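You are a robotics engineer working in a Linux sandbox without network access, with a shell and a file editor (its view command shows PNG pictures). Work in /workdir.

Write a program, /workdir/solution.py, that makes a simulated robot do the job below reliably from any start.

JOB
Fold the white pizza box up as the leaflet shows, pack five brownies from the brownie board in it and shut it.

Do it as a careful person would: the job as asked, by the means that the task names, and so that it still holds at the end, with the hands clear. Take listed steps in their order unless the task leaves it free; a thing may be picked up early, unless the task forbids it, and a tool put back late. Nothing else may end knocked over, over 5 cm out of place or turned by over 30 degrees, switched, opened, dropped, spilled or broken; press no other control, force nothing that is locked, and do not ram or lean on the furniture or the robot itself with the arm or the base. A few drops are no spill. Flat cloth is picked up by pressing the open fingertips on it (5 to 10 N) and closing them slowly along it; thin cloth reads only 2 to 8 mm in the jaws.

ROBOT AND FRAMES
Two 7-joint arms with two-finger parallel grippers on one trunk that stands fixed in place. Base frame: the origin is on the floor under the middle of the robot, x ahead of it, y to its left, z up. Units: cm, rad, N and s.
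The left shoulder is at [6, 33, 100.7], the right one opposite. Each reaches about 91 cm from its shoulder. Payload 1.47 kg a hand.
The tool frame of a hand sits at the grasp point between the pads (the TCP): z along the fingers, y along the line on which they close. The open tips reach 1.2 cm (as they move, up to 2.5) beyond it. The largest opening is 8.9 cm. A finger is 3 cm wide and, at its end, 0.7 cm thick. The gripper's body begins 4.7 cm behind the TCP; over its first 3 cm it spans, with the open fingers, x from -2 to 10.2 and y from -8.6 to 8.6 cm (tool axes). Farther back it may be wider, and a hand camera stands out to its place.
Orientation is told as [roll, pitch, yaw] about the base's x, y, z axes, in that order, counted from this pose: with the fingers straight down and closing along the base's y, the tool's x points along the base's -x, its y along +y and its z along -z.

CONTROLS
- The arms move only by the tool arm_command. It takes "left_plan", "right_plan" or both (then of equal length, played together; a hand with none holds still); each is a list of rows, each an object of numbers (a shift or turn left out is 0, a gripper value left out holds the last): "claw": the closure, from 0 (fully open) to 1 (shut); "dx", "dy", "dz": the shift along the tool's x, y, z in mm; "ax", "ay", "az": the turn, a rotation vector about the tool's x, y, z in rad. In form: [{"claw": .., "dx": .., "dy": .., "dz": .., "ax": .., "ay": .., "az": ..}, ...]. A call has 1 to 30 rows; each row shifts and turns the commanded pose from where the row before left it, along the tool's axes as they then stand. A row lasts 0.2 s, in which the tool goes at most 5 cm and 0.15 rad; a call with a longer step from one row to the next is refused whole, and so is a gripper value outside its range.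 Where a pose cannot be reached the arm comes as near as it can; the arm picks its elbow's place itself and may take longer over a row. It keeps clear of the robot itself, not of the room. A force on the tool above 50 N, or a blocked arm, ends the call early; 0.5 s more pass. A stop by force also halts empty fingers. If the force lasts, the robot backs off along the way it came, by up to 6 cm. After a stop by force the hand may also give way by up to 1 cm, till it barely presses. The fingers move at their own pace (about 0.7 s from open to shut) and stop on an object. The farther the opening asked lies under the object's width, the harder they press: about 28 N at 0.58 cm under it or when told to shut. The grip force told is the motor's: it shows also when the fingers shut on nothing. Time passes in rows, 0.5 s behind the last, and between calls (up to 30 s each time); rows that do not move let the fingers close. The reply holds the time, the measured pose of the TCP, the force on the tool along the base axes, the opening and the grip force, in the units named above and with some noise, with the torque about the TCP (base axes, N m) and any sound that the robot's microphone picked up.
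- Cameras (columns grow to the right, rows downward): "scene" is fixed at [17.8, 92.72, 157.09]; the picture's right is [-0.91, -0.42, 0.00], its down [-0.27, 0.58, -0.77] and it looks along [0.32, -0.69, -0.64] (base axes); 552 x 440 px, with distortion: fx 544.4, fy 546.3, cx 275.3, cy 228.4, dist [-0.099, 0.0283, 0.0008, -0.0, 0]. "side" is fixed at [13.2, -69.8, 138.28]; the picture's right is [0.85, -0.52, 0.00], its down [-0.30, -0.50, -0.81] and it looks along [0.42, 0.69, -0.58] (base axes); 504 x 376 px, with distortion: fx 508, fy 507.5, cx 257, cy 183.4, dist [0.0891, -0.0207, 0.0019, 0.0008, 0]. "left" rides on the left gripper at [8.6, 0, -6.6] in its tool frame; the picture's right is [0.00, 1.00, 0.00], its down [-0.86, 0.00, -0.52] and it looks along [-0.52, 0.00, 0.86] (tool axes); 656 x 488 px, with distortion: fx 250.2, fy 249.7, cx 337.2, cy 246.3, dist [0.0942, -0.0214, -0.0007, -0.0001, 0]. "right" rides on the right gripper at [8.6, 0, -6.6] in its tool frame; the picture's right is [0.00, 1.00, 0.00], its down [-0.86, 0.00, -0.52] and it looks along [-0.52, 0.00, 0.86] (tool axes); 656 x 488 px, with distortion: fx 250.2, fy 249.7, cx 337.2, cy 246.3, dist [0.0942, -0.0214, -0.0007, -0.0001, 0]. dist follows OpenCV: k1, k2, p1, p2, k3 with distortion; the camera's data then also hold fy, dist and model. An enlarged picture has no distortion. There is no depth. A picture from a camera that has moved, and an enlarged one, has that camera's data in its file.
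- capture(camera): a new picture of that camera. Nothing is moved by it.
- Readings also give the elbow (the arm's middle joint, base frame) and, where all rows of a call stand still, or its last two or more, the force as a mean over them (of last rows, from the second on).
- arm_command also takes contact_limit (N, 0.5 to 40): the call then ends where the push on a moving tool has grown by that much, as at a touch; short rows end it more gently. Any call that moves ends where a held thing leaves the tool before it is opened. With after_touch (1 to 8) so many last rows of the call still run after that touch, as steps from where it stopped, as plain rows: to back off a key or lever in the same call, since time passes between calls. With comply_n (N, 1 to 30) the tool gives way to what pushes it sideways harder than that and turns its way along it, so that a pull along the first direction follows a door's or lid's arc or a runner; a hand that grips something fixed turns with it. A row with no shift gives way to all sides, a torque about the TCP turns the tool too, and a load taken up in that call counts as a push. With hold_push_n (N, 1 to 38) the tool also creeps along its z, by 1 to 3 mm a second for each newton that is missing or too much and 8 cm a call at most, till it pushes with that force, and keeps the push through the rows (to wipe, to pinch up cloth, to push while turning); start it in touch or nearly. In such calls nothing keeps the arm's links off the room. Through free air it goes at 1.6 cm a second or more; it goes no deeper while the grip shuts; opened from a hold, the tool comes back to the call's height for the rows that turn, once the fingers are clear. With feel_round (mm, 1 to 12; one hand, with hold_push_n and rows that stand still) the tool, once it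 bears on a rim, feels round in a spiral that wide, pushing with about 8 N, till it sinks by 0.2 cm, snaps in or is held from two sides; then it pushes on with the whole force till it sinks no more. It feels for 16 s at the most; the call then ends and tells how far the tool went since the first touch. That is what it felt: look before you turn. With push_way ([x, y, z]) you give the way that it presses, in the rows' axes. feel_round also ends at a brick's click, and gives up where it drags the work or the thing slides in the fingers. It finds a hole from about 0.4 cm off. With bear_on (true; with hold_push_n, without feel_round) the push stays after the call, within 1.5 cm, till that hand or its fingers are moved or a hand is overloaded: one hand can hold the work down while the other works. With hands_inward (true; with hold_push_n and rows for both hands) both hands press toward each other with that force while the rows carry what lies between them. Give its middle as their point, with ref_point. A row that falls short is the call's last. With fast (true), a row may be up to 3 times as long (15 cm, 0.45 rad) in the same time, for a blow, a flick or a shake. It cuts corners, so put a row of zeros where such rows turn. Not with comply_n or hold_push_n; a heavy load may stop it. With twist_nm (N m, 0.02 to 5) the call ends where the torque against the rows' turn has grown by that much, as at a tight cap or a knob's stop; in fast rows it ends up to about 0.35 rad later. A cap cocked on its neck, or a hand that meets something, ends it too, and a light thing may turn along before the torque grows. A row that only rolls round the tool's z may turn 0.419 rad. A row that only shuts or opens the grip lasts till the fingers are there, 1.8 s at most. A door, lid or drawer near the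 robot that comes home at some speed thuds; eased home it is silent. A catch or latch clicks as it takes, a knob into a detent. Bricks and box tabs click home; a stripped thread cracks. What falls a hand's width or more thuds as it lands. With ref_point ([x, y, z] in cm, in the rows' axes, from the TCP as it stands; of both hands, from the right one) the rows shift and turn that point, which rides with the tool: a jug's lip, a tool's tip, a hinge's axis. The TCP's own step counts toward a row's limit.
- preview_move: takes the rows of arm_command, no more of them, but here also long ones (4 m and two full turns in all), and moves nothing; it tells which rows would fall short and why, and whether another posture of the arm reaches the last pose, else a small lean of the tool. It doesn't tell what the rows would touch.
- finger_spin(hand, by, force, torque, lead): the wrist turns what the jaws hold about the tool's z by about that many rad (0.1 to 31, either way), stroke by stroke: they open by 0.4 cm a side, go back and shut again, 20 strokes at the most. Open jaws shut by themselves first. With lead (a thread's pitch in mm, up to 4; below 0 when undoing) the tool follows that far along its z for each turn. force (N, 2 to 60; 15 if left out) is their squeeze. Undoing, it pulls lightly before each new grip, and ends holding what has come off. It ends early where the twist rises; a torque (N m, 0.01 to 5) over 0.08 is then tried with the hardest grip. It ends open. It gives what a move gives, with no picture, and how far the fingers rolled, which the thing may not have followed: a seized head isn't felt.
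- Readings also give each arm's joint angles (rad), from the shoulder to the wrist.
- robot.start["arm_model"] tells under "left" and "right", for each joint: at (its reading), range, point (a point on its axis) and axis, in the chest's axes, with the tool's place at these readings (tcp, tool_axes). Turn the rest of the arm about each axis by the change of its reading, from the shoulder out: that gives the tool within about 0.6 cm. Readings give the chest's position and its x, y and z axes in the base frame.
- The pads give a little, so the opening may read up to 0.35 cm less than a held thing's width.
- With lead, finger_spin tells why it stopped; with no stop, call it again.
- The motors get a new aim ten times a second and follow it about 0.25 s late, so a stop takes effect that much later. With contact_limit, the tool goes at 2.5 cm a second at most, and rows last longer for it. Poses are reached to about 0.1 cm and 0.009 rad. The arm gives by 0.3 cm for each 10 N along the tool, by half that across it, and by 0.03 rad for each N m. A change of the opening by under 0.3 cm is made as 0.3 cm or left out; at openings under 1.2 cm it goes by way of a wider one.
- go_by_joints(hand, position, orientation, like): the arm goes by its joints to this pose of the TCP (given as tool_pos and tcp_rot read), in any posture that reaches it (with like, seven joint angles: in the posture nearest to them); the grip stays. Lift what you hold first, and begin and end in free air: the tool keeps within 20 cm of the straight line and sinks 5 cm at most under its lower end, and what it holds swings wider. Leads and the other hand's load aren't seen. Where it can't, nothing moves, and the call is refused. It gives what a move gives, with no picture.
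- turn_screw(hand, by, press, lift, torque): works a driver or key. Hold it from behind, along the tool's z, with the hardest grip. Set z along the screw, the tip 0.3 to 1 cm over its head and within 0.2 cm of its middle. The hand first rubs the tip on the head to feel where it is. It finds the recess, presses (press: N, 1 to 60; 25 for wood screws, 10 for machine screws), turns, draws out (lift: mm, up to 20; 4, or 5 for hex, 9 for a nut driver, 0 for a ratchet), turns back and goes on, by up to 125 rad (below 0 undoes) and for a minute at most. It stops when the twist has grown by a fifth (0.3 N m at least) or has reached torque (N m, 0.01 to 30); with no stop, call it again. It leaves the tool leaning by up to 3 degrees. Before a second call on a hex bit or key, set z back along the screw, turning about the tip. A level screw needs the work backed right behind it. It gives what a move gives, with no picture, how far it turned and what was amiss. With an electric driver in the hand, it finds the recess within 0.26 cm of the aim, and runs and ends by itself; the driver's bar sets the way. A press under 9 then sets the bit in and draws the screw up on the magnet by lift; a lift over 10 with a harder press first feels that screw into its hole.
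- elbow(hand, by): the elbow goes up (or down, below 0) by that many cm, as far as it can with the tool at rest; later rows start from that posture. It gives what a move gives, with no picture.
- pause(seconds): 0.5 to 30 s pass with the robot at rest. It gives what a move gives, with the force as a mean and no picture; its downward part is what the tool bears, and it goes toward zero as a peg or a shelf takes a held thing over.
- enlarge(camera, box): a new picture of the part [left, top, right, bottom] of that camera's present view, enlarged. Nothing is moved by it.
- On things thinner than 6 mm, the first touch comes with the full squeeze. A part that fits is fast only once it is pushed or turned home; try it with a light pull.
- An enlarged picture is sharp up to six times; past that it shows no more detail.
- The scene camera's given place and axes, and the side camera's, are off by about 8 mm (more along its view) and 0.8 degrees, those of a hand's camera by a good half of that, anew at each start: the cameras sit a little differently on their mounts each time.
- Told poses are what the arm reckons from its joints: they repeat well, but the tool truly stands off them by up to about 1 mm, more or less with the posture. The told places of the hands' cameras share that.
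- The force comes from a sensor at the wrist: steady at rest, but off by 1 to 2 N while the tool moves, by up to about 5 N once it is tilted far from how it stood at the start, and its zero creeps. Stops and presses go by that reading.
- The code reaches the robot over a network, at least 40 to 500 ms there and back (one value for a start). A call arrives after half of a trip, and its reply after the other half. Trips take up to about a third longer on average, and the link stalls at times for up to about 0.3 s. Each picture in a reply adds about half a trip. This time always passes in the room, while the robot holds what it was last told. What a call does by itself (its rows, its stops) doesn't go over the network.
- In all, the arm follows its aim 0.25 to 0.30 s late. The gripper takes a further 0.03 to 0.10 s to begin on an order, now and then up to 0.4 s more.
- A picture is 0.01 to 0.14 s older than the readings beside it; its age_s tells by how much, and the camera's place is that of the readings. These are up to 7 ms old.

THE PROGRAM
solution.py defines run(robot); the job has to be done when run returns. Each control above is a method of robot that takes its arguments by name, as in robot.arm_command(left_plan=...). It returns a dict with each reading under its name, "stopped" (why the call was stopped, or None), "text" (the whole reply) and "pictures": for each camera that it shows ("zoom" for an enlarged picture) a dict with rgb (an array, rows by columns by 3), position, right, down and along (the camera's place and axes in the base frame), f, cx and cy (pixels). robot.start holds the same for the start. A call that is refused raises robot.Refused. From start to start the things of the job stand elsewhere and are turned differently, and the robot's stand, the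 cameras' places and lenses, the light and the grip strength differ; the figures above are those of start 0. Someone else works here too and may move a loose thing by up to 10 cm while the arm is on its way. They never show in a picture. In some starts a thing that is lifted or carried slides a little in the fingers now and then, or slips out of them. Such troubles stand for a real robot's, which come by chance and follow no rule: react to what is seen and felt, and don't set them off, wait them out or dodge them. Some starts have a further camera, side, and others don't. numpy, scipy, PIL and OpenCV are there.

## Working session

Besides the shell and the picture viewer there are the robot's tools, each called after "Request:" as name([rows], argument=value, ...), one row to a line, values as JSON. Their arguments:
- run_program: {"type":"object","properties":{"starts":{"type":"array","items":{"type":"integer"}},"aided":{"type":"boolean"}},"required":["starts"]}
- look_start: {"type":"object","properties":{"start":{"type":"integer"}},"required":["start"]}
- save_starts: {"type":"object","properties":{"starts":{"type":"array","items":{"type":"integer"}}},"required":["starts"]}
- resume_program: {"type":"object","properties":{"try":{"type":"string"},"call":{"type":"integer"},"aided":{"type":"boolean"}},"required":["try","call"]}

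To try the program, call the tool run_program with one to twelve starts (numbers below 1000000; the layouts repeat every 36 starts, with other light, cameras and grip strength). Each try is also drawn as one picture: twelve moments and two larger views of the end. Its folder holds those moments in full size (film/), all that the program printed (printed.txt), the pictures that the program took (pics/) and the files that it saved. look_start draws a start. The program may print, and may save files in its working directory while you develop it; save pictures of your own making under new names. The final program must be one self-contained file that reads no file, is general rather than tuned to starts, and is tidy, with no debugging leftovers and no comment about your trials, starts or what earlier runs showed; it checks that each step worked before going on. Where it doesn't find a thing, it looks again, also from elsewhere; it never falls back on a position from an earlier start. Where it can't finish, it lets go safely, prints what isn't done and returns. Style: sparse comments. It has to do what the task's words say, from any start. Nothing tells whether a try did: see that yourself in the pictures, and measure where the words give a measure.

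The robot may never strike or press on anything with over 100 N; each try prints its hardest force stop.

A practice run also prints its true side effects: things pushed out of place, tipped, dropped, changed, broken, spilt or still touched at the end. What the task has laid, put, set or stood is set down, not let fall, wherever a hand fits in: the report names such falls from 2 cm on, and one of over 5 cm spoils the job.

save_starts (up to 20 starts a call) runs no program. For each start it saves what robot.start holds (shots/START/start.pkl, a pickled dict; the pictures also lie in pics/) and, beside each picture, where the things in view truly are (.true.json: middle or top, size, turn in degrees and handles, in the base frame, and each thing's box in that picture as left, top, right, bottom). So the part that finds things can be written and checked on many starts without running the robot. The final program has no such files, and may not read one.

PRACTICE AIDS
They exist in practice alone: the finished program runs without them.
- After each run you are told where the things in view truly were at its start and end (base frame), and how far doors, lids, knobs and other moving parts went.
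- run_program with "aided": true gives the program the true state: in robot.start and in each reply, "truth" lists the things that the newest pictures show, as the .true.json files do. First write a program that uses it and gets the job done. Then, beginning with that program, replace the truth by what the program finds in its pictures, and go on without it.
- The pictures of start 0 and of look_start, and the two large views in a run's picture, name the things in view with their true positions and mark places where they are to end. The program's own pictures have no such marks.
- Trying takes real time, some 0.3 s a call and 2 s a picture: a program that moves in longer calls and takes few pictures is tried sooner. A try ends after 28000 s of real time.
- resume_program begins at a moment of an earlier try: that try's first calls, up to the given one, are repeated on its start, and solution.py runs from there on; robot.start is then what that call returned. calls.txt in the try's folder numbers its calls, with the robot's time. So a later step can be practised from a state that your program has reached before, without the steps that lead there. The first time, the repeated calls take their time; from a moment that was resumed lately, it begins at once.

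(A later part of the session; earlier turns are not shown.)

```bash
cd /workdir && grep -n "def " src/job.py && sed -n '/def at_front/,$p' src/job.py
```

```text
3:def arc(out, angle):
8:def on_lid(wall, lid, along, off=0.0):
14:def distance(frame, points):
19:def half_across(brownie, frame):
23:def between(start, end, count, reach=1.0):
33:    def __init__(self, arms, frame, hand, name, along, yaw):
40:    def on_panel(self, angle, past_edge=0.0):
44:    def finger(self, place, push=(0, 0, 0), lean=0):
48:    def finger_place(self):
51:    def felt(self):
54:    def move(self, aims, **options):
57:    def approach(self):
60:    def press_edge(self):
82:    def lift_by_friction(self, top):
100:    def pushing(self, angle, overhanging):
110:    def push_over(self, top, dwell, overhanging):
128:    def __init__(self, robot):
134:    def at(self, *args, **options):
137:    def bend(self, *names):
142:    def view(self, hand, reading=None):
149:    def look(self, yaws, creases=()):
162:    def survey(self):
189:    def calibrate(self, views, height):
201:    def feel_height(self):
214:    def rise(self, *hands, height=10):
220:    def let_go(self):
228:    def achieve(self, what, done, act, yaws, creases=(), tries=4):
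242:    def hold_down(self, hand, spot, axes, push):
248:    def pinch_front(self):
256:    def unpinch(self, hand):
260:    def side_grip(self, side, angle, width=None, up=0):
264:    def pinch_side(self, side, angle):
273:    def crowding(self, places, needed, liked_y, farthest):
283:    def settle(self, needed, liked_y, farthest, shift):
288:        def placed():
295:    def hold_board(self):
306:        def room(frame, things):
309:        def merit(frame):
325:    def slide_blank(self, goal):
345:    def slide_box(self, goal):
353:    def fold_up(self, hand, name, along, yaw, top, dwell, spot, holding):
366:    def fold_side(self, side):
369:        def act():
378:    def fold_ear(self, hand, side, end, yaw, upright, top):
383:        def behind(angle, gap=0, up=0):
393:    def fold_front_ear(self, side):
396:        def act():
404:    def bend_inner_wall(self):
406:        def act():
415:    def straddle(self, y, z, outside, lead=0):
422:    def roll_front(self):
440:        def swung(angle, x=-3.5):
445:        def closing(width, x, y, z, asked=None, push=0):
462:    def press_tabs(self):
474:    def lock_front(self):
475:        def act():
488:    def fold_back_ears(self):
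491:        def act():
502:    def fold_on_lid(self, name, along, yaw, top, dwell):
509:    def fold_flap(self):
514:    def fold_wing(self, side):
519:    def raise_back(self):
522:        def by_flap(angle, width=None, off=0):
526:        def act():
544:    def look_down(self, x, y):
551:    def in_box(self, brownie, margin=0):
554:    def on_table(self, brownie):
557:    def packed(self, expected):
570:    def loose(self, wanted, empty=()):
582:    def free_slot(self, packed):
591:    def over(frame, lean, height, width=None):
595:    def least_lean(self, frame):
599:    def finger_room(self, frame, lean, others):
601:        def fingers(*ys):
608:    def grasp(self, brownie, others):
616:    def look_closely(self, brownie):
621:    def nudge(self, frame, lean, goal):
629:    def make_room(self, frame, lean, others):
639:    def clear_walls(self, packed):
650:    def holds_brownie(self):
658:    def close_round(self, frame, lean):
668:    def take(self, brownie, others):
693:    def carry(self, source, lean, target):
709:    def pack(self):
740:    def at_front(self, y, z, lean, press=0):
745:    def at_back(self, place, lean=19, push=(0, 0, 0)):
750:    def at_lid(self, lid, along, press=0, wall=90):
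753:    def bring_lid_over(self):
755:        def under_edge(angle, lean):
782:    def tuck_flap(self):
798:    def shut_lid(self):
806:    def shut(self):
810:    def steps(self):
829:def run(robot):
    def at_front(self, y, z, lean, press=0):
        """The open right fingers, their narrow sides toward the front wall."""
        axes = tool(90, -EY, lean)
        return self.at((0, y, z), axes, 6, -press * UP, narrow_side(axes, EY, 6))

    def at_back(self, place, lean=19, push=(0, 0, 0)):
        """The shut left fingers, their narrow side toward the lid."""
        axes = tool(270, EY, lean)
        return self.at(place, axes, 0, push, narrow_side(axes, -EY))

    def at_lid(self, lid, along, press=0, wall=90):
        return self.at_back(on_lid(wall, lid, along, -CARD / 2), push=-press * UP)

    def bring_lid_over(self):
        """With the right hand as a backstop, the left one bends the lid over and holds it close to its crease."""
        def under_edge(angle, lean):
            return self.at_back(on_lid(angle, 0, FLAP_Y - LID_Y, -CARD / 2) - 3 * vec(0, sin(lean), cos(lean)), lean)

        move, wall, lid = self.arms.move, self.box.angles['back wall'], self.box.angles['lid']
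        backstop = [self.at_front(*args) for args in ((-13, 12, 10), (-11.5, 8, 30), (-10.6, 3, 30), (-9.85, 3, 30))]
        if wall + lid < 70:
            _, y, z = on_lid(wall, lid, FLAP_Y - LID_Y)
            low = max(z - 3.5, 0.5)
            way = ((38, 18, 10), (39, low + 7, 35), (37, low + 2, 35), (y + 0.5, low, 35))
            move(right=backstop, left=[self.at_back((0, y, z), lean) for y, z, lean in way])
            rising = ((12, 35), (25, 35), (35, 30), (45, 25), (55, 20), (65, 19), (70, 19))
            move(left=[under_edge(angle, lean) for angle, lean in rising if angle > wall + lid], step=3)
            move(left=[self.at_lid(*args) for args in ((0, 15, 0, 75), (0, 14, 0, 89), (15, 14), (25, 14))], step=3)
            move(left=[self.at_lid(angle, 14) for angle in (35, 45, 55, 65, 71)], step=2)
            move(left=[self.at_lid(71, *args) for args in ((10,), (6,), (4,), (2.6, 4), (2, 15))], step=1.5)
        else:
            # The wings of a lid that is bent already clear the ears only if the wall comes upright first.
            behind = on_lid(wall, lid, 1.2, -2.5)
            move(right=backstop, left=[self.at_back((0, 19, 19)), self.at_back(behind)])
            upright = [self.at_lid(lid, 1.2, wall=angle) for angle in np.linspace(wall, 90, 6)]
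            move(left=upright + [self.at_lid(max(lid, 55), 1.4, 3), self.at_lid(max(lid, 63), 1.8, 8)], step=0.6)
        # The last stroke goes forward, or the box would stand tipped back with its front raised.
        move(left=self.at_back(on_lid(90, 71, 2.3, -CARD / 2) - 0.3 * EY, push=(0, -4, -15)), step=0.4)
        self.box.angles.update({'back wall': 50, 'lid': 42})
        if self.arms.force('left')[2] < 6:
            raise Trouble('the lid is not under the fingers')

    def tuck_flap(self):
        """The right hand pushes the flap in over the front wall and guides it while the left one closes the lid."""
        move = self.arms.move
        move(right=[self.at_front(-12.8, 4, 25), self.at_front(-12.6, 7.4, 10)], step=2)
        inward = ((-11, 7.5), (-10.2, 7), (-9.3, 6.7), (-8.4, 6.5))
        move(right=[self.at_front(y, z, 10) for y, z in inward], step=0.5)
        if self.arms.force('right') @ self.box.frame.axes[:, 1] < -9:
            raise Trouble('the flap does not go in')
        move(right=self.at_front(-8.4, 5.65, 10, 8), step=0.5, rest=2)
        move(left=[self.at_lid(71, 3.3, 3), self.at_lid(71, 12)], step=2)
        for angle in (74, 77, 80, 83):
            move(left=self.at_lid(angle, 12))
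            if np.linalg.norm(self.arms.force('left')) > 28:
                raise Trouble('the lid is caught')
        move(right=[self.at_front(*args) for args in ((-8.6, 6.2, 10), (-12, 9, 15), (-15, 13, 10))])

    def shut_lid(self):
        self.bring_lid_over()
        self.tuck_flap()
        self.arms.move(left=[self.at_lid(88, 12), self.at_lid(90, 12, 8)], step=0.5)
        self.arms.wait(4)
        self.box.angles.update({'back wall': 90, 'lid': 90, 'flap': 88, 'near wing': 90, 'far wing': 90})
        self.rise('left', height=12)

    def shut(self):
        self.achieve('shut the lid', lambda: self.bend('back wall', 'lid') > 175, self.shut_lid, (180, 180),
                     [('lid', 0, 93, 'back wall'), ('back wall', 0, 93), ('lid', 0, 96)], tries=3)

    def steps(self):
        return [('find the flat box', self.survey),
                ('lay it out', lambda: self.settle(self.FLAT_ROOM, 10, 68, self.slide_blank)),
                ('near side up', lambda: self.fold_side(-1)),
                ('far side up', lambda: self.fold_side(1)),
                ('near front ear in', lambda: self.fold_front_ear(-1)),
                ('far front ear in', lambda: self.fold_front_ear(1)),
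                ('edge of the front up', self.bend_inner_wall),
                ('front wall up and locked', self.lock_front),
                ('make room for the lid', lambda: self.settle(self.LID_ROOM, 1, 62, self.slide_box)),
                ('back ears in', self.fold_back_ears),
                ('flap up', self.fold_flap),
                ('near wing up', lambda: self.fold_wing(-1)),
                ('far wing up', lambda: self.fold_wing(1)),
                ('back wall up', self.raise_back),
                ('pack five brownies', self.pack),
                ('shut the lid', self.shut)]


def run(robot):
    job = Job(robot)
    steps = job.steps()
    for index, (_, step) in enumerate(steps):
        try:
            step()
        except (GiveUp, Trouble, robot.Refused) as reason:
            print(f'Stopped: {reason}. Not done:', ', '.join(name for name, _ in steps[index:]))
            try:
                job.let_go()
            except (Trouble, robot.Refused):
                print('The hands could not be drawn clear.')
            return
    print('The box is folded, holds five brownies and is shut.')
```

```bash
cd /workdir && sed -n 1,545p src/job.py
```

```text
def arc(out, angle):
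    """The ways along and off a panel that is folded up from lying toward out."""
    return out * cos(angle) + UP * sin(angle), UP * cos(angle) - out * sin(angle)


def on_lid(wall, lid, along, off=0.0):
    """A point of the lid in the box's frame, for given folds of the back wall and the lid."""
    way, normal = arc(EY, wall + lid)
    return vec(0, WALL_Y, CARD / 2) + WALL_HIGH * arc(EY, wall)[0] + along * way + off * normal


def distance(frame, points):
    """Half the side of the largest square round a frame's origin that holds none of some points."""
    return np.abs(frame.local(points)[:, :2]).max(1).min()


def half_across(brownie, frame):
    return BROWNIE[0] / 2 * (abs(cos(brownie.yaw - frame.yaw)) + abs(sin(brownie.yaw - frame.yaw)))


def between(start, end, count, reach=1.0):
    return [Frame(start.origin + (end.origin - start.origin) * t, start.yaw + (end.yaw - start.yaw) * t)
            for t in np.linspace(0, reach, count + 1)[1:]]


class Folder:
    """Folds a panel up with the narrow side of one hand's shut fingers."""
    FRICTION_TOP = 55
    THRUST = 20

    def __init__(self, arms, frame, hand, name, along, yaw):
        self.arms, self.frame, self.hand, self.name, self.yaw = arms, frame, hand, name, yaw
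        panel, self.out = PANELS[name], PANELS[name].out
        self.hinge = panel.crease + along * np.abs(np.cross(self.out, UP))
        self.length = ((panel.corners - self.hinge) @ self.out).max()
        self.outside = self.on_panel(0, 0.9)

    def on_panel(self, angle, past_edge=0.0):
        way, normal = arc(self.out, angle)
        return self.hinge + (self.length + past_edge) * way - CARD / 2 * normal

    def finger(self, place, push=(0, 0, 0), lean=0):
        axes = tool(self.yaw, self.out, lean)
        return self.frame.aim(place, axes, 0, push, narrow_side(axes, -self.out))

    def finger_place(self):
        return self.frame.local(self.arms.where(self.hand, self.finger(self.outside).point))

    def felt(self):
        return self.arms.force(self.hand) @ self.frame.axes

    def move(self, aims, **options):
        self.arms.move(**{self.hand: aims}, **options)

    def approach(self):
        self.move([self.finger(self.outside + z * UP) for z in (7.5, 0.7)], trim=True)

    def press_edge(self):
        """Push on the flat panel's cut edge. Returns the finger's height and the push that gives the wanted thrust."""
        self.move(self.finger(self.outside - 0.35 * UP), step=0.5, rest=1)
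        floor = self.finger_place()[2] - 0.05 if self.felt()[2] > 2 else -0.35
        out, edge, push = self.out, self.on_panel(0), self.THRUST
        # Slid along the table, the fingertip may jam.
        skim = [self.finger(edge + gap * out + (floor + 0.15) * UP) for gap in (0.8, 0.3)]
        self.move(skim + [self.finger(edge + (floor - 0.1) * UP, -3 * out)], step=0.8)
        for _ in range(5):
            self.move(self.finger(edge + floor * UP, -push * out), step=0.8)
            felt = self.felt()
            edge = edge + (self.finger_place() - edge) @ out * out
            if (self.on_panel(0) - edge) @ out > 1.5:
                raise Trouble(f'the edge of the {self.name} was not felt')
            missing = self.THRUST - felt @ out + 0.4 * max(felt[2], 0)
            if abs(missing) < 3 and felt[2] < 5:
                break
            push = np.clip(push + 0.6 * missing, self.THRUST - 4, self.THRUST + 4)
            floor += 0.04 * max(felt[2] - 2, 0)
        self.hinge = self.hinge + edge - self.on_panel(0)
        return floor, push

    def lift_by_friction(self, top):
        """Only friction can start an edge off the table; once bent, it stays high enough to push."""
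        floor, push = self.press_edge()
        for angle in (5, 12, 20, 31):
            way, normal = arc(self.out, angle)
            lift = min(angle / 2, 5.5) * normal
            self.move(self.finger(self.on_panel(angle) + floor * UP, lift - push * way), step=0.25)
            thrust = self.felt() @ way
            if thrust < 5:
                raise Trouble(f'the {self.name} slipped off the finger')
            push = np.clip(push + self.THRUST - thrust, self.THRUST - 6, self.THRUST + 12)
        if top > self.FRICTION_TOP:
            under = (self.on_panel(30) + 1.6 * self.out, self.on_panel(0, 1) + 0.25 * UP)
            self.move([self.finger(place) for place in under], step=0.6)
        else:
            self.move(self.finger(self.on_panel(top) + (floor - 0.2) * UP, -7 * self.out), step=0.6, rest=4)
            self.move([self.finger(self.outside + z * UP) for z in (3, 9)])

    def pushing(self, angle, overhanging):
        out, normal, place = self.out, arc(self.out, angle)[1], self.on_panel(angle)
        if angle >= 90:
            return self.finger(self.on_panel(angle, -1.1), 3.5 * normal)
        if overhanging and angle < 48:
            lean = np.interp(angle, (14, 48), (25, 0))
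            return self.finger(place - 1.6 * arc(out, 90 - lean)[0], 4 * normal - 2 * out, lean)
        place[2] = max(place[2] - 1.1, 0.25)
        return self.finger(place, -np.interp(angle, (12, 24, 48, 90), (7, 7, 5, 3.5)) * out)

    def push_over(self, top, dwell, overhanging):
        """Push a panel that is off the table, or juts past its edge, over to top degrees and hold it there."""
        if overhanging:
            self.move([self.finger(self.outside - 1.5 * UP, lean=25), self.pushing(0, True)])
        angles = [a for a in (14, 24, 36, 48, 60, 75, 90, 106, 122, 138, 152) if a < top - 5] + [top]
        self.move([self.pushing(a, overhanging) for a in angles])
        self.arms.wait(dwell)
        back = [self.on_panel(a, -1.1) for a in (135, 110, 85, 65) if a < top]
        self.move([self.finger(place) for place in back + [self.on_panel(0, 0.8) + z * UP for z in (3.5, 8)]])


class Job:
    FLAT_ROOM = np.vstack([block(np.arange(-14, 21), np.arange(-15, 16), [0]),
                           block(np.arange(-9, 10), np.arange(-24, -15), [0]),
                           block(np.arange(-12, 13, 2), np.arange(16, 37, 2), [0])])
    LID_ROOM = np.vstack([block(np.arange(-14, 20), np.arange(-12, 32), [0]),
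                          block(np.arange(-8, 9), np.arange(32, 43), [0])])

    def __init__(self, robot):
        self.robot, self.arms = robot, Arms(robot)
        self.mounts = {hand: np.zeros(6) for hand in HANDS}
        self.whites = {hand: np.ones(3) for hand in HANDS}
        self.box, self.table, self.views = None, None, []

    def at(self, *args, **options):
        return self.box.frame.aim(*args, **options)

    def bend(self, *names):
        return sum(self.box.angles[name] for name in names)

    # Looking

    def view(self, hand, reading=None):
        reading = reading or self.robot.capture(camera=hand)
        hands = {h: (*self.arms.pose(h), self.arms.width(h)) for h in HANDS}
        view = View(reading['pictures'][hand], hand, hands, self.mounts[hand])
        view.balance(self.whites[hand])
        return view

    def look(self, yaws, creases=()):
        """Stand the hands off and find the box again; creases: (name, lowest, highest) of uncertain folds."""
        for aside in (0, 4, -4):
            aims = {hand: self.at(vec(aside, y, 17) + 3 * axes[:, 0], axes, 0)
                    for hand, y, axes in zip(HANDS, (17, -15), map(tool, yaws))}
            self.arms.move(**{hand: self.arms.nearer(hand, aim) for hand, aim in aims.items()})
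            for hand in HANDS:
                self.arms.straighten(hand)
            self.views = [self.view(hand) for hand in HANDS]
            if self.box.follow(self.views, creases):
                return
        raise GiveUp('the box was lost from sight')

    def survey(self):
        """Find the blank, the table's edge and height, and how the hand cameras sit."""
        views = [self.view(hand, self.robot.start) for hand in HANDS]
        inward = -26 - self.arms.where('right')[1]
        if inward > 4:
            self.arms.move(right=self.arms.here('right', inward * EY)._replace(axes=tool(30)),
                           left=self.arms.here('left', 8 * EY)._replace(axes=tool(30)))
        for aside in (0, 8, -6, 0):
            above = Frame((48, 8 + aside, USUAL_TABLE))
            for yaw, height in ((90, 23), (180, 19)):
                self.arms.move(left=above.aim((0, 16, height), tool(yaw), 0),
                               right=above.aim((0, -16, height), tool(yaw), 0))
                views += [self.view(hand) for hand in HANDS]
            self.box = Box(Frame((56, 3, USUAL_TABLE)))
            self.box.search(views[-4:], 22, 60)
            if self.calibrate(views, True):
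                height = self.feel_height()
                before = Frame((*self.box.frame.origin[:2], height), self.box.frame.yaw)
                self.look((180, 180))
                if apart(self.box.frame, before) < 2:
                    self.box.frame = before
                    self.calibrate(views, False)
                    self.table = TableTop(views, self.box)
                    return
            views = []
        raise GiveUp('the flat box was not found')

    def calibrate(self, views, height):
        for mount in self.mounts.values():
            mount[:] = 0
        self.box.fit(views, height=height, mounts=list(self.mounts.values()))
        for hand in HANDS:
            whites = [white for view in views if view.name == hand and (white := self.box.white(view)) is not None]
            if whites:
                self.whites[hand] = np.median(whites, 0)
        for view in views:
            view.balance(self.whites[view.name])
        return all(seen > 0.5 * total - 8 for seen, total in (self.box.agreement([view]) for view in views))

    def feel_height(self):
        axes = tool(180)
        hand, y = ('right', -4) if self.arms.stretch('right', self.at((0, -4, 9), axes)) < 0.96 else ('left', 4)
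        self.arms.move(trim=True, **{hand: [self.at((0, y, 9), axes, 0), self.at((0, y, 2), axes)]})
        if not self.arms.move(step=0.3, touch=3, **{hand: self.at((0, y, -1.5), axes)}):
            raise GiveUp('the table was not felt')
        self.arms.move(rest=2, **{hand: self.arms.here(hand)._replace(push=-7 * UP)})
        height = self.arms.where(hand)[2] + 0.01 * self.arms.force(hand)[2] - CARD
        self.rise(hand)
        return height

    # Small moves

    def rise(self, *hands, height=10):
        self.arms.ease_off()
        ups = {hand: max(height - self.box.frame.local(self.arms.where(hand))[2], 0.5) for hand in hands}
        self.arms.move(**{hand: [self.arms.nearer(hand, self.arms.here(hand, z * UP), 0.99) for z in (0.5, up)]
                          for hand, up in ups.items()})

    def let_go(self):
        """Open what pinches and draw both hands straight up."""
        self.arms.ease_off()
        widths = {hand: self.arms.width(hand) for hand in HANDS}
        self.arms.move(rest=2, **{hand: self.arms.here(hand, width=width + 1.5 if 0.15 < width < 7 else width)
                                  for hand, width in widths.items()})
        self.rise(*HANDS, height=14)

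    def achieve(self, what, done, act, yaws, creases=(), tries=4):
        """Act and look till it is done."""
        for _ in range(tries):
            if done():
                return
            try:
                act()
            except Trouble as trouble:
                print(f'{what}: {trouble}')
                self.let_go()
            self.look(yaws, creases)
        if not done():
            raise GiveUp(f'could not {what}')

    def hold_down(self, hand, spot, axes, push):
        """Press shut fingertips on the card."""
        place = vec(*spot, CARD + 0.6 * (abs(axes[2, 0]) * PAD + abs(axes[2, 1]) * 0.55))
        self.arms.move(trim=True, **{hand: [self.at(place + 9 * UP, axes, 0), self.at(place + UP, axes)]})
        self.arms.bear_on(hand, self.at(place, axes, push=push))

    def pinch_front(self):
        """The right hand takes the finished front wall."""
        place, axes = FRONT_GRIP, tool(180)
        self.arms.move(right=[self.at(place + 7 * UP, axes, 3.5), self.at(place, axes)], trim=True)
        self.arms.move(right=self.at(place, axes, 0), rest=3)
        if not 0.5 < self.arms.width('right') < 1.6:
            raise Trouble('the front wall is not in the fingers')

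    def unpinch(self, hand):
        self.arms.move(rest=2, **{hand: self.arms.here(hand, width=3.5)})
        self.rise(hand)

    def side_grip(self, side, angle, width=None, up=0):
        axes = turn(side * EY, 90 - angle) @ tool(90, EY, 35)
        return self.at(vec(side * SIDE_X, 5.5, CARD / 2 + up) + 2.8 * arc(side * EX, angle)[0], axes, width)

    def pinch_side(self, side, angle):
        rest = self.box.angles[f'{SIDE_NAME[side]} side']
        self.arms.move(left=[self.side_grip(side, rest, 4, up=8), self.side_grip(side, rest)], trim=True)
        self.arms.move(left=self.side_grip(side, angle, 0), rest=3)
        if not 0.12 < self.arms.width('left') < 0.8:
            raise Trouble('the side is not in the fingers')

    # Placing the blank

    def crowding(self, places, needed, liked_y, farthest):
        """How badly places suit the box. The table's edge must not lie right under an edge to be lifted."""
        inset = self.table.inset(places)
        overlap = np.maximum(1.5 - self.table.room(places[:, None] + Frame((0, 0, 0), self.table.yaw).world(needed)), 0)
        astray = np.maximum(7.5 - inset, 0) + np.maximum(np.minimum(inset - 10.5, 17 - inset), 0)
        reach = np.linalg.norm((places - self.arms.shoulder['right'])[:, :2], axis=1)
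        strain = np.maximum(places[:, 0] - 55.8, 0) + np.maximum(reach - farthest, 0)
        return (0.1 * overlap.sum(1) + 4 * astray + 2 * strain + 0.2 * np.maximum(10 - inset, 0)
                + 0.03 * (places[:, 0] - 50) ** 2 + 0.01 * (places[:, 1] - liked_y) ** 2)

    def settle(self, needed, liked_y, farthest, shift):
        places = block(np.arange(36, 62, 0.5), np.arange(-6, 20), [self.box.frame.origin[2]])
        costs = self.crowding(places, needed, liked_y, farthest)
        goal = Frame(places[costs.argmin()], self.table.yaw)

        def placed():
            frame = self.box.frame
            cost = self.crowding(frame.origin[None], needed, liked_y, farthest)[0]
            return abs(frame.yaw - goal.yaw) < 4 and apart(frame, goal) < 4 and cost < costs.min() + 2

        self.achieve('move the box to a free place', placed, lambda: shift(goal), (180, 180))

    def hold_board(self):
        """Press the open right fingertips on the board, in gaps between the brownies and away from the blank."""
        brownies = self.loose(len(SLOTS))
        if len(brownies) < len(SLOTS):
            raise Trouble('the brownies are not all in sight')
        middle, tip = np.mean([b.origin for b in brownies], 0), (0, 0, tip_reach(FULL_OPEN))
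        outline = cv2.convexHull(np.float32([b.origin[:2] for b in brownies]))
        lean = self.least_lean(Frame(middle + 3 * EX))
        pads = block((-PAD, 0, PAD), (-4.8, 4.8), [0])
        shafts = np.vstack([pads, pads - 2 * sin(lean) * EX])

        def room(frame, things):
            return min((distance(b, frame.world(shafts)) - 2 for b in things), default=9)

        def merit(frame):
            inside = min(cv2.pointPolygonTest(outline, tuple(p[:2]), True) for p in frame.world(pads))
            return min(inside + 2, room(frame, brownies), 1.2) + 0.1 * apart(frame, self.box.frame)

        places = middle + block(*[np.arange(-4, 4.1, 0.5)] * 2, [0])
        frames = sorted((Frame(place, yaw) for place in places for yaw in range(-90, 90, 10)), key=merit, reverse=True)
        frame = next((f for f in frames if self.arms.stretch('right', self.over(f, lean, 6)) < 0.975), frames[0])
        axes = tool(180, -EX, lean)
        self.arms.move(right=[frame.aim(z * UP, axes, FULL_OPEN, point=tip) for z in (9, 3.2)], trim=True)
        if room(frame, brownies + find_brownies([self.view('right')], frame.origin, 10)) < 0.3:
            raise Trouble('there is no room for the fingers on the board')
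        touched = self.arms.move(right=frame.aim(-UP, axes, point=tip), step=0.3, touch=3)
        if not touched or frame.local(self.arms.where('right', tip))[2] > 1 + PAD * sin(lean):
            raise Trouble('the board was not felt')
        self.arms.bear_on('right', self.arms.here('right')._replace(push=-8 * UP))

    def slide_blank(self, goal):
        """Drag the blank with a fingertip of each hand; if the board lies on it, one hand keeps that in place."""
        axes, start = tool(180), self.box.frame
        ahead = start.world(block(np.arange(-12, 12, 0.5), (-22.2, -21.7), [0]))
        if covered(self.views, ahead[self.table.inset(ahead) > 1.5]) > 0.08:
            self.hold_board()
            options, press = {'left': block((0, -3, -6), [8], [CARD])}, 25
        else:
            options, press = {'left': block((-2, -5, -8), np.arange(31, 15, -2), [CARD]),
                              'right': block((-2, -5, -8), np.arange(-9, -1), [CARD])}, 15
        spots = {h: min(row, key=lambda s: max(self.arms.stretch(h, self.at(s + 8 * UP, axes)), 0.96))
                 for h, row in options.items()}
        self.arms.move(trim=True, **{h: [self.at(s + z * UP, axes, 0) for z in (8, 0.8)] for h, s in spots.items()})
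        self.arms.move(step=0.5, **{h: self.at(s, axes, push=-press * UP) for h, s in spots.items()})
        count = int(max(np.linalg.norm(goal.world(s) - start.world(s)) for s in spots.values()) / 2) + 1
        path = between(start, goal, count, 1.17)
        self.arms.move(step=2.5, **{h: [f.aim(s, axes, push=-press * UP) for f in path] for h, s in spots.items()})
        self.box.frame = goal
        self.rise(*HANDS)

    def slide_box(self, goal):
        self.pinch_front()
        self.arms.move(right=[f.aim(FRONT_GRIP + 0.05 * UP, tool(180)) for f in between(self.box.frame, goal, 5)])
        self.box.frame = goal
        self.unpinch('right')

    # Folding

    def fold_up(self, hand, name, along, yaw, top, dwell, spot, holding):
        """Fold a panel up to top degrees while the other hand holds a spot down."""
        folder, out = Folder(self.arms, self.box.frame, hand, name, along, yaw), PANELS[name].out
        overhanging = self.table.inset(self.box.frame.world(folder.on_panel(0))) < -1.6
        flat = self.box.angles[name] < 8 and not overhanging
        self.hold_down(HANDS[hand == 'left'], spot, holding, 9 * out - 33 * UP if flat else 2 * out - 22 * UP)
        folder.approach()
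        if flat:
            folder.lift_by_friction(top)
        if not flat or top > folder.FRICTION_TOP:
            folder.push_over(top, dwell, overhanging)
        self.box.angles[name] = 0.6 * (top - 8)

    def fold_side(self, side):
        name = f'{SIDE_NAME[side]} side'

        def act():
            holding = tool(180, -EY, 35)
            self.arms.move(left=self.at((side * 13, 8, 13), tool(0)), right=self.at((-5 * side, -7, 11), holding))
            self.fold_up('left', name, 1.5 if side > 0 else 0, 0, 145, 4, (-5 * side, -1), holding)
            self.box.angles[name] = 79
            self.rise('right')

        self.achieve(f'fold the {name} up', lambda: self.box.angles[name] > 71, act, (20, 180), [(name, 0, 93)])

    def fold_ear(self, hand, side, end, yaw, upright, top):
        """Sweep shut fingers round an ear's crease."""
        axes, (way, inward) = tool(yaw), arc(side * EX, upright)
        hinge = vec(side * SIDE_X, end * EAR_Y, CARD / 2) + 3.6 * way

        def behind(angle, gap=0, up=0):
            along, off = end * EY * cos(angle) + inward * sin(angle), inward * cos(angle) - end * EY * sin(angle)
            gap += CARD / 2 + PAD * abs(off @ axes[:, 0]) + 1.1 * abs(off @ axes[:, 1])
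            return self.at((*(hinge + 3.6 * along - gap * off)[:2], 3 + up), axes, 0)

        self.arms.move(trim=True, **{hand: [behind(0, 1, 7), behind(0, 1)]})
        self.arms.move(step=2, **{hand: [behind(a) for a in np.linspace(0, top, 11)]})
        self.arms.wait(4)
        self.arms.move(**{hand: [behind(top - 25), behind(top - 50), behind(80), behind(80, up=7)]})

    def fold_front_ear(self, side):
        name = f'{SIDE_NAME[side]} front ear'

        def act():
            self.pinch_side(side, 85)
            self.fold_ear('right', side, -1, 90, 85, 152 if self.box.angles[name] < 45 else 160)
            self.box.angles[name] = 88
            self.unpinch('left')

        self.achieve(f'fold the {name} in', lambda: self.box.angles[name] > 76, act, (20, 90), [(name, 0, 114)])

    def bend_inner_wall(self):
        """Raise the front's free edge a little, so that open fingers can get at it."""
        def act():
            self.arms.move(left=self.at((0, -6, 12), tool(0, EY, 30)), right=self.at((0, -23, 12), tool(90)))
            self.fold_up('right', 'inner wall', 0, 90, 47, 0.5, (0, -12.6), tool(0, EY, 30))
            self.box.angles.update({'wall top': 1, 'inner wall': 12})
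            self.rise('left')

        self.achieve('raise the edge of the front', lambda: self.bend('wall top', 'inner wall') > 6, act,
                     (20, 90), [('inner wall', 0, 45)])

    def straddle(self, y, z, outside, lead=0):
        """Open right hand: one fingertip at y, z to push the front, the other outside the near side to right it."""
        tilt = np.degrees(np.arcsin(np.clip((z - 3.4) / FULL_OPEN, 0, 1)))
        axes = turn(UP, -np.degrees(np.arcsin(lead / FULL_OPEN / cos(tilt)))) @ tool(90, -EX, tilt)
        pin, reach = axes @ (0, -4.6, 1.2), max((axes @ (x, FULL_OPEN / 2, 1.2))[0] for x in (-1.4, 1.4))
        return self.at((-outside - reach, y - pin[1], z - pin[2]), axes, FULL_OPEN, point=(0, 0, 0))

    def roll_front(self):
        """Front wall up and inner wall over, with both sides held upright so that it passes between them."""
        self.pinch_side(1, 80)
        self.arms.move(right=[self.straddle(-23, 9, 11.3)._replace(axes=self.box.frame.axes @ tool(90)),
                              self.straddle(-22.8, 1.2, 11.3)], trim=True)
        self.arms.move(right=self.straddle(-22.8, 0.3, 11.3), step=0.5)
        rising = ((-21.55, 0.3, 0), (-21.15, 0.9, 0), (-20.5, 2.6, 0), (-19.3, 4.6, 0.5), (-17.5, 6.5, 1.5),
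                  (-15.35, 7.9, 2.2), (-13.05, 8.5, 2.8), (-10.65, 8.6, 3))
        self.arms.move(right=[self.straddle(y, z, 11.3, lead) for y, z, lead in rising], step=1.5)
        self.arms.move(right=self.straddle(-10.7, 7.6, 9.3, 3), left=self.side_grip(1, 89), step=1)
        # Pushed close above the wall's top, the lower of the two creases there gives first.
        for y, z, lead, push in ((-9.95, 7.3, 3, (0, 8, -3)), (-9.3, 6.75, 3, (0, 8, -5)), (-8.8, 6.0, 2.5, (0, 5, -7)),
                                 (-6.2, 5.9, 1, (0, 2, -3)), (-5.7, 4.8, 0, (0, 0, -7)), (-5.9, 4.1, 0, (0, 0, -7))):
            aim = self.straddle(y, z, 9.3, lead)
            self.arms.move(right=aim._replace(push=self.box.frame.axes @ push), step=0.8)
            if np.linalg.norm(self.arms.force('right')) > 25:
                raise Trouble('the inner wall is caught')

        def swung(angle, x=-3.5):
            axes = tool(90 + angle)
            nearest = min((axes @ (side, -y, 1.2))[1] for side in (-PAD, PAD) for y in (4.45, 5.1))
            return self.at((x - (axes @ (0, -4.7, 1.2))[0], -7.3 - nearest, 5.0), axes, point=(0, 0, 0))

        def closing(width, x, y, z, asked=None, push=0):
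            return self.at((x, y, z), tool(180), width if asked is None else asked, -push * EY,
                           (0, -width / 2, tip_reach(width)))

        self.arms.move(right=[swung(a) for a in range(0, 91, 15)] + [swung(90, -0.8)], step=2)
        for args in ((5, -0.6, -7.2, 3.4), (3.2, 0.3, -7.1, 2.3), (3, 1, -7, 0.6)):
            self.arms.move(right=closing(*args), rest=2)
        for push in (0, 4, 8, 12, 12, 16, 16):
            width = max(self.arms.width('right') - 0.8, 0.95)
            self.arms.move(right=closing(width, 1.2, -9.8 + width, 0.65, 0, push), rest=5)
            if self.arms.width('right') < 1.15:
                break
        else:
            raise Trouble('the inner wall does not come up to the front wall')
        self.arms.move(right=closing(0.95, 1.2, -8.85, 0.65, 0))
        self.unpinch('left')

    def press_tabs(self):
        """The left hand presses on the wall's top, beside the right one that pinches it, till the tabs click."""
        axes, x = tool(270, vec(-0.5, 1, 0), 35), -6.8
        self.arms.move(left=[self.at((-4, 6, 13), tool(200), 0), self.at((x, -3, 10), axes)])
        self.arms.move(left=self.at((x, -9.4, 7.2), axes), step=1, trim=True)
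        for force in (8, 16, 23, 29, 34, 38, 41, 44):
            self.arms.move(left=self.at((x, -9.4, 5.65), axes, push=-force * UP), step=0.6, rest=1)
            if self.arms.clicked:
                break
        self.arms.move(left=[self.at((x, -9.2, 6.5), axes), self.at((x, -3, 11), axes)])
        self.unpinch('right')

    def lock_front(self):
        def act():
            if self.box.angles['front wall'] > 75:
                self.pinch_front()
            else:
                self.roll_front()
            self.box.angles.update({name: 90 for name in CREASES if re.search('side|front', name)})
            self.box.angles.update({'wall top': 80, 'inner wall': 100})
            self.press_tabs()

        self.arms.clicked = False
        self.achieve('lock the front wall', lambda: self.arms.clicked and self.box.angles['front wall'] > 84, act,
                     (180, 180), [('front wall', 0, 96)], tries=3)

    def fold_back_ears(self):
        names = {side: f'{word} back ear' for side, word in SIDE_NAME.items()}

        def act():
            self.pinch_front()
            for side, name in names.items():
                if self.box.angles[name] < 84:
                    self.fold_ear('left', side, 1, 270, 90, 158 if self.box.angles[name] < 45 else 166)
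                    self.box.angles[name] = 92
            self.unpinch('right')

        self.achieve('fold the back ears in', lambda: all(self.box.angles[name] >= 84 for name in names.values()), act,
                     (180, 180), [(name, 0, 120) for name in names.values()])

    def fold_on_lid(self, name, along, yaw, top, dwell):
        axes, out = tool(180, -EY, 32), PANELS[name].out
        self.arms.move(left=self.at((13 * out[0], 30, 14), tool(yaw)), right=self.at((-3 * out[0], 14, 12), axes))
        self.fold_up('left', name, along, yaw, top, dwell, (-3 * out[0], 22), axes)
        self.rise('right')
        self.arms.move(left=self.at((8 * out[0], 30, 15), tool(yaw)), right=self.at((0, 0, 15), tool(180)))

    def fold_flap(self):
        """The flap is creased only lightly: its spring against the front wall keeps the lid shut."""
        self.achieve('fold the flap up', lambda: self.box.angles['flap'] > 36,
                     lambda: self.fold_on_lid('flap', 0, 270, 92, 0.5), (180, 180), [('flap', 0, 75)])

    def fold_wing(self, side):
        name = f'{SIDE_NAME[side]} wing'
        self.achieve(f'fold the {name} up', lambda: self.box.angles[name] > 87,
                     lambda: self.fold_on_lid(name, 25.5, 0, 162, 5), (20, 180), [(name, 0, 111)])

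    def raise_back(self):
        flap = self.box.angles['flap'] + 5

        def by_flap(angle, width=None, off=0):
            place = on_lid(angle, 0, FLAP_Y - LID_Y) + (2.2 + off) * arc(EY, angle + flap)[0]
            return self.at(place, turn(EX, angle + flap - 90) @ tool(180), width)

        def act():
            self.pinch_front()
            rest = self.box.angles['back wall']
            self.arms.move(left=[self.at((0, 34, 16), tool(180)), by_flap(rest, 3, 7), by_flap(rest)])
            self.arms.move(left=by_flap(rest, 0), rest=3)
            self.arms.move(left=[by_flap(a) for a in np.linspace(rest, 65, 8)[1:]], step=3.5)
            self.arms.wait(2)
            self.arms.move(left=[by_flap(a) for a in (52, 39, 26)], step=3.5)
            self.arms.move(left=by_flap(26, 3.5), rest=3)
            self.arms.move(left=by_flap(24, off=6))
            self.box.angles.update({'back wall': 18, 'lid': -1})
            self.unpinch('right')

        self.achieve('raise the back wall', lambda: self.box.angles['back wall'] > 9, act, (180, 180),
                     [('back wall', 0, 45)])

    # Packing

    def look_down(self, x, y):
        """The right camera's view of a place; the wrist stays well out and tilts to it."""
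```

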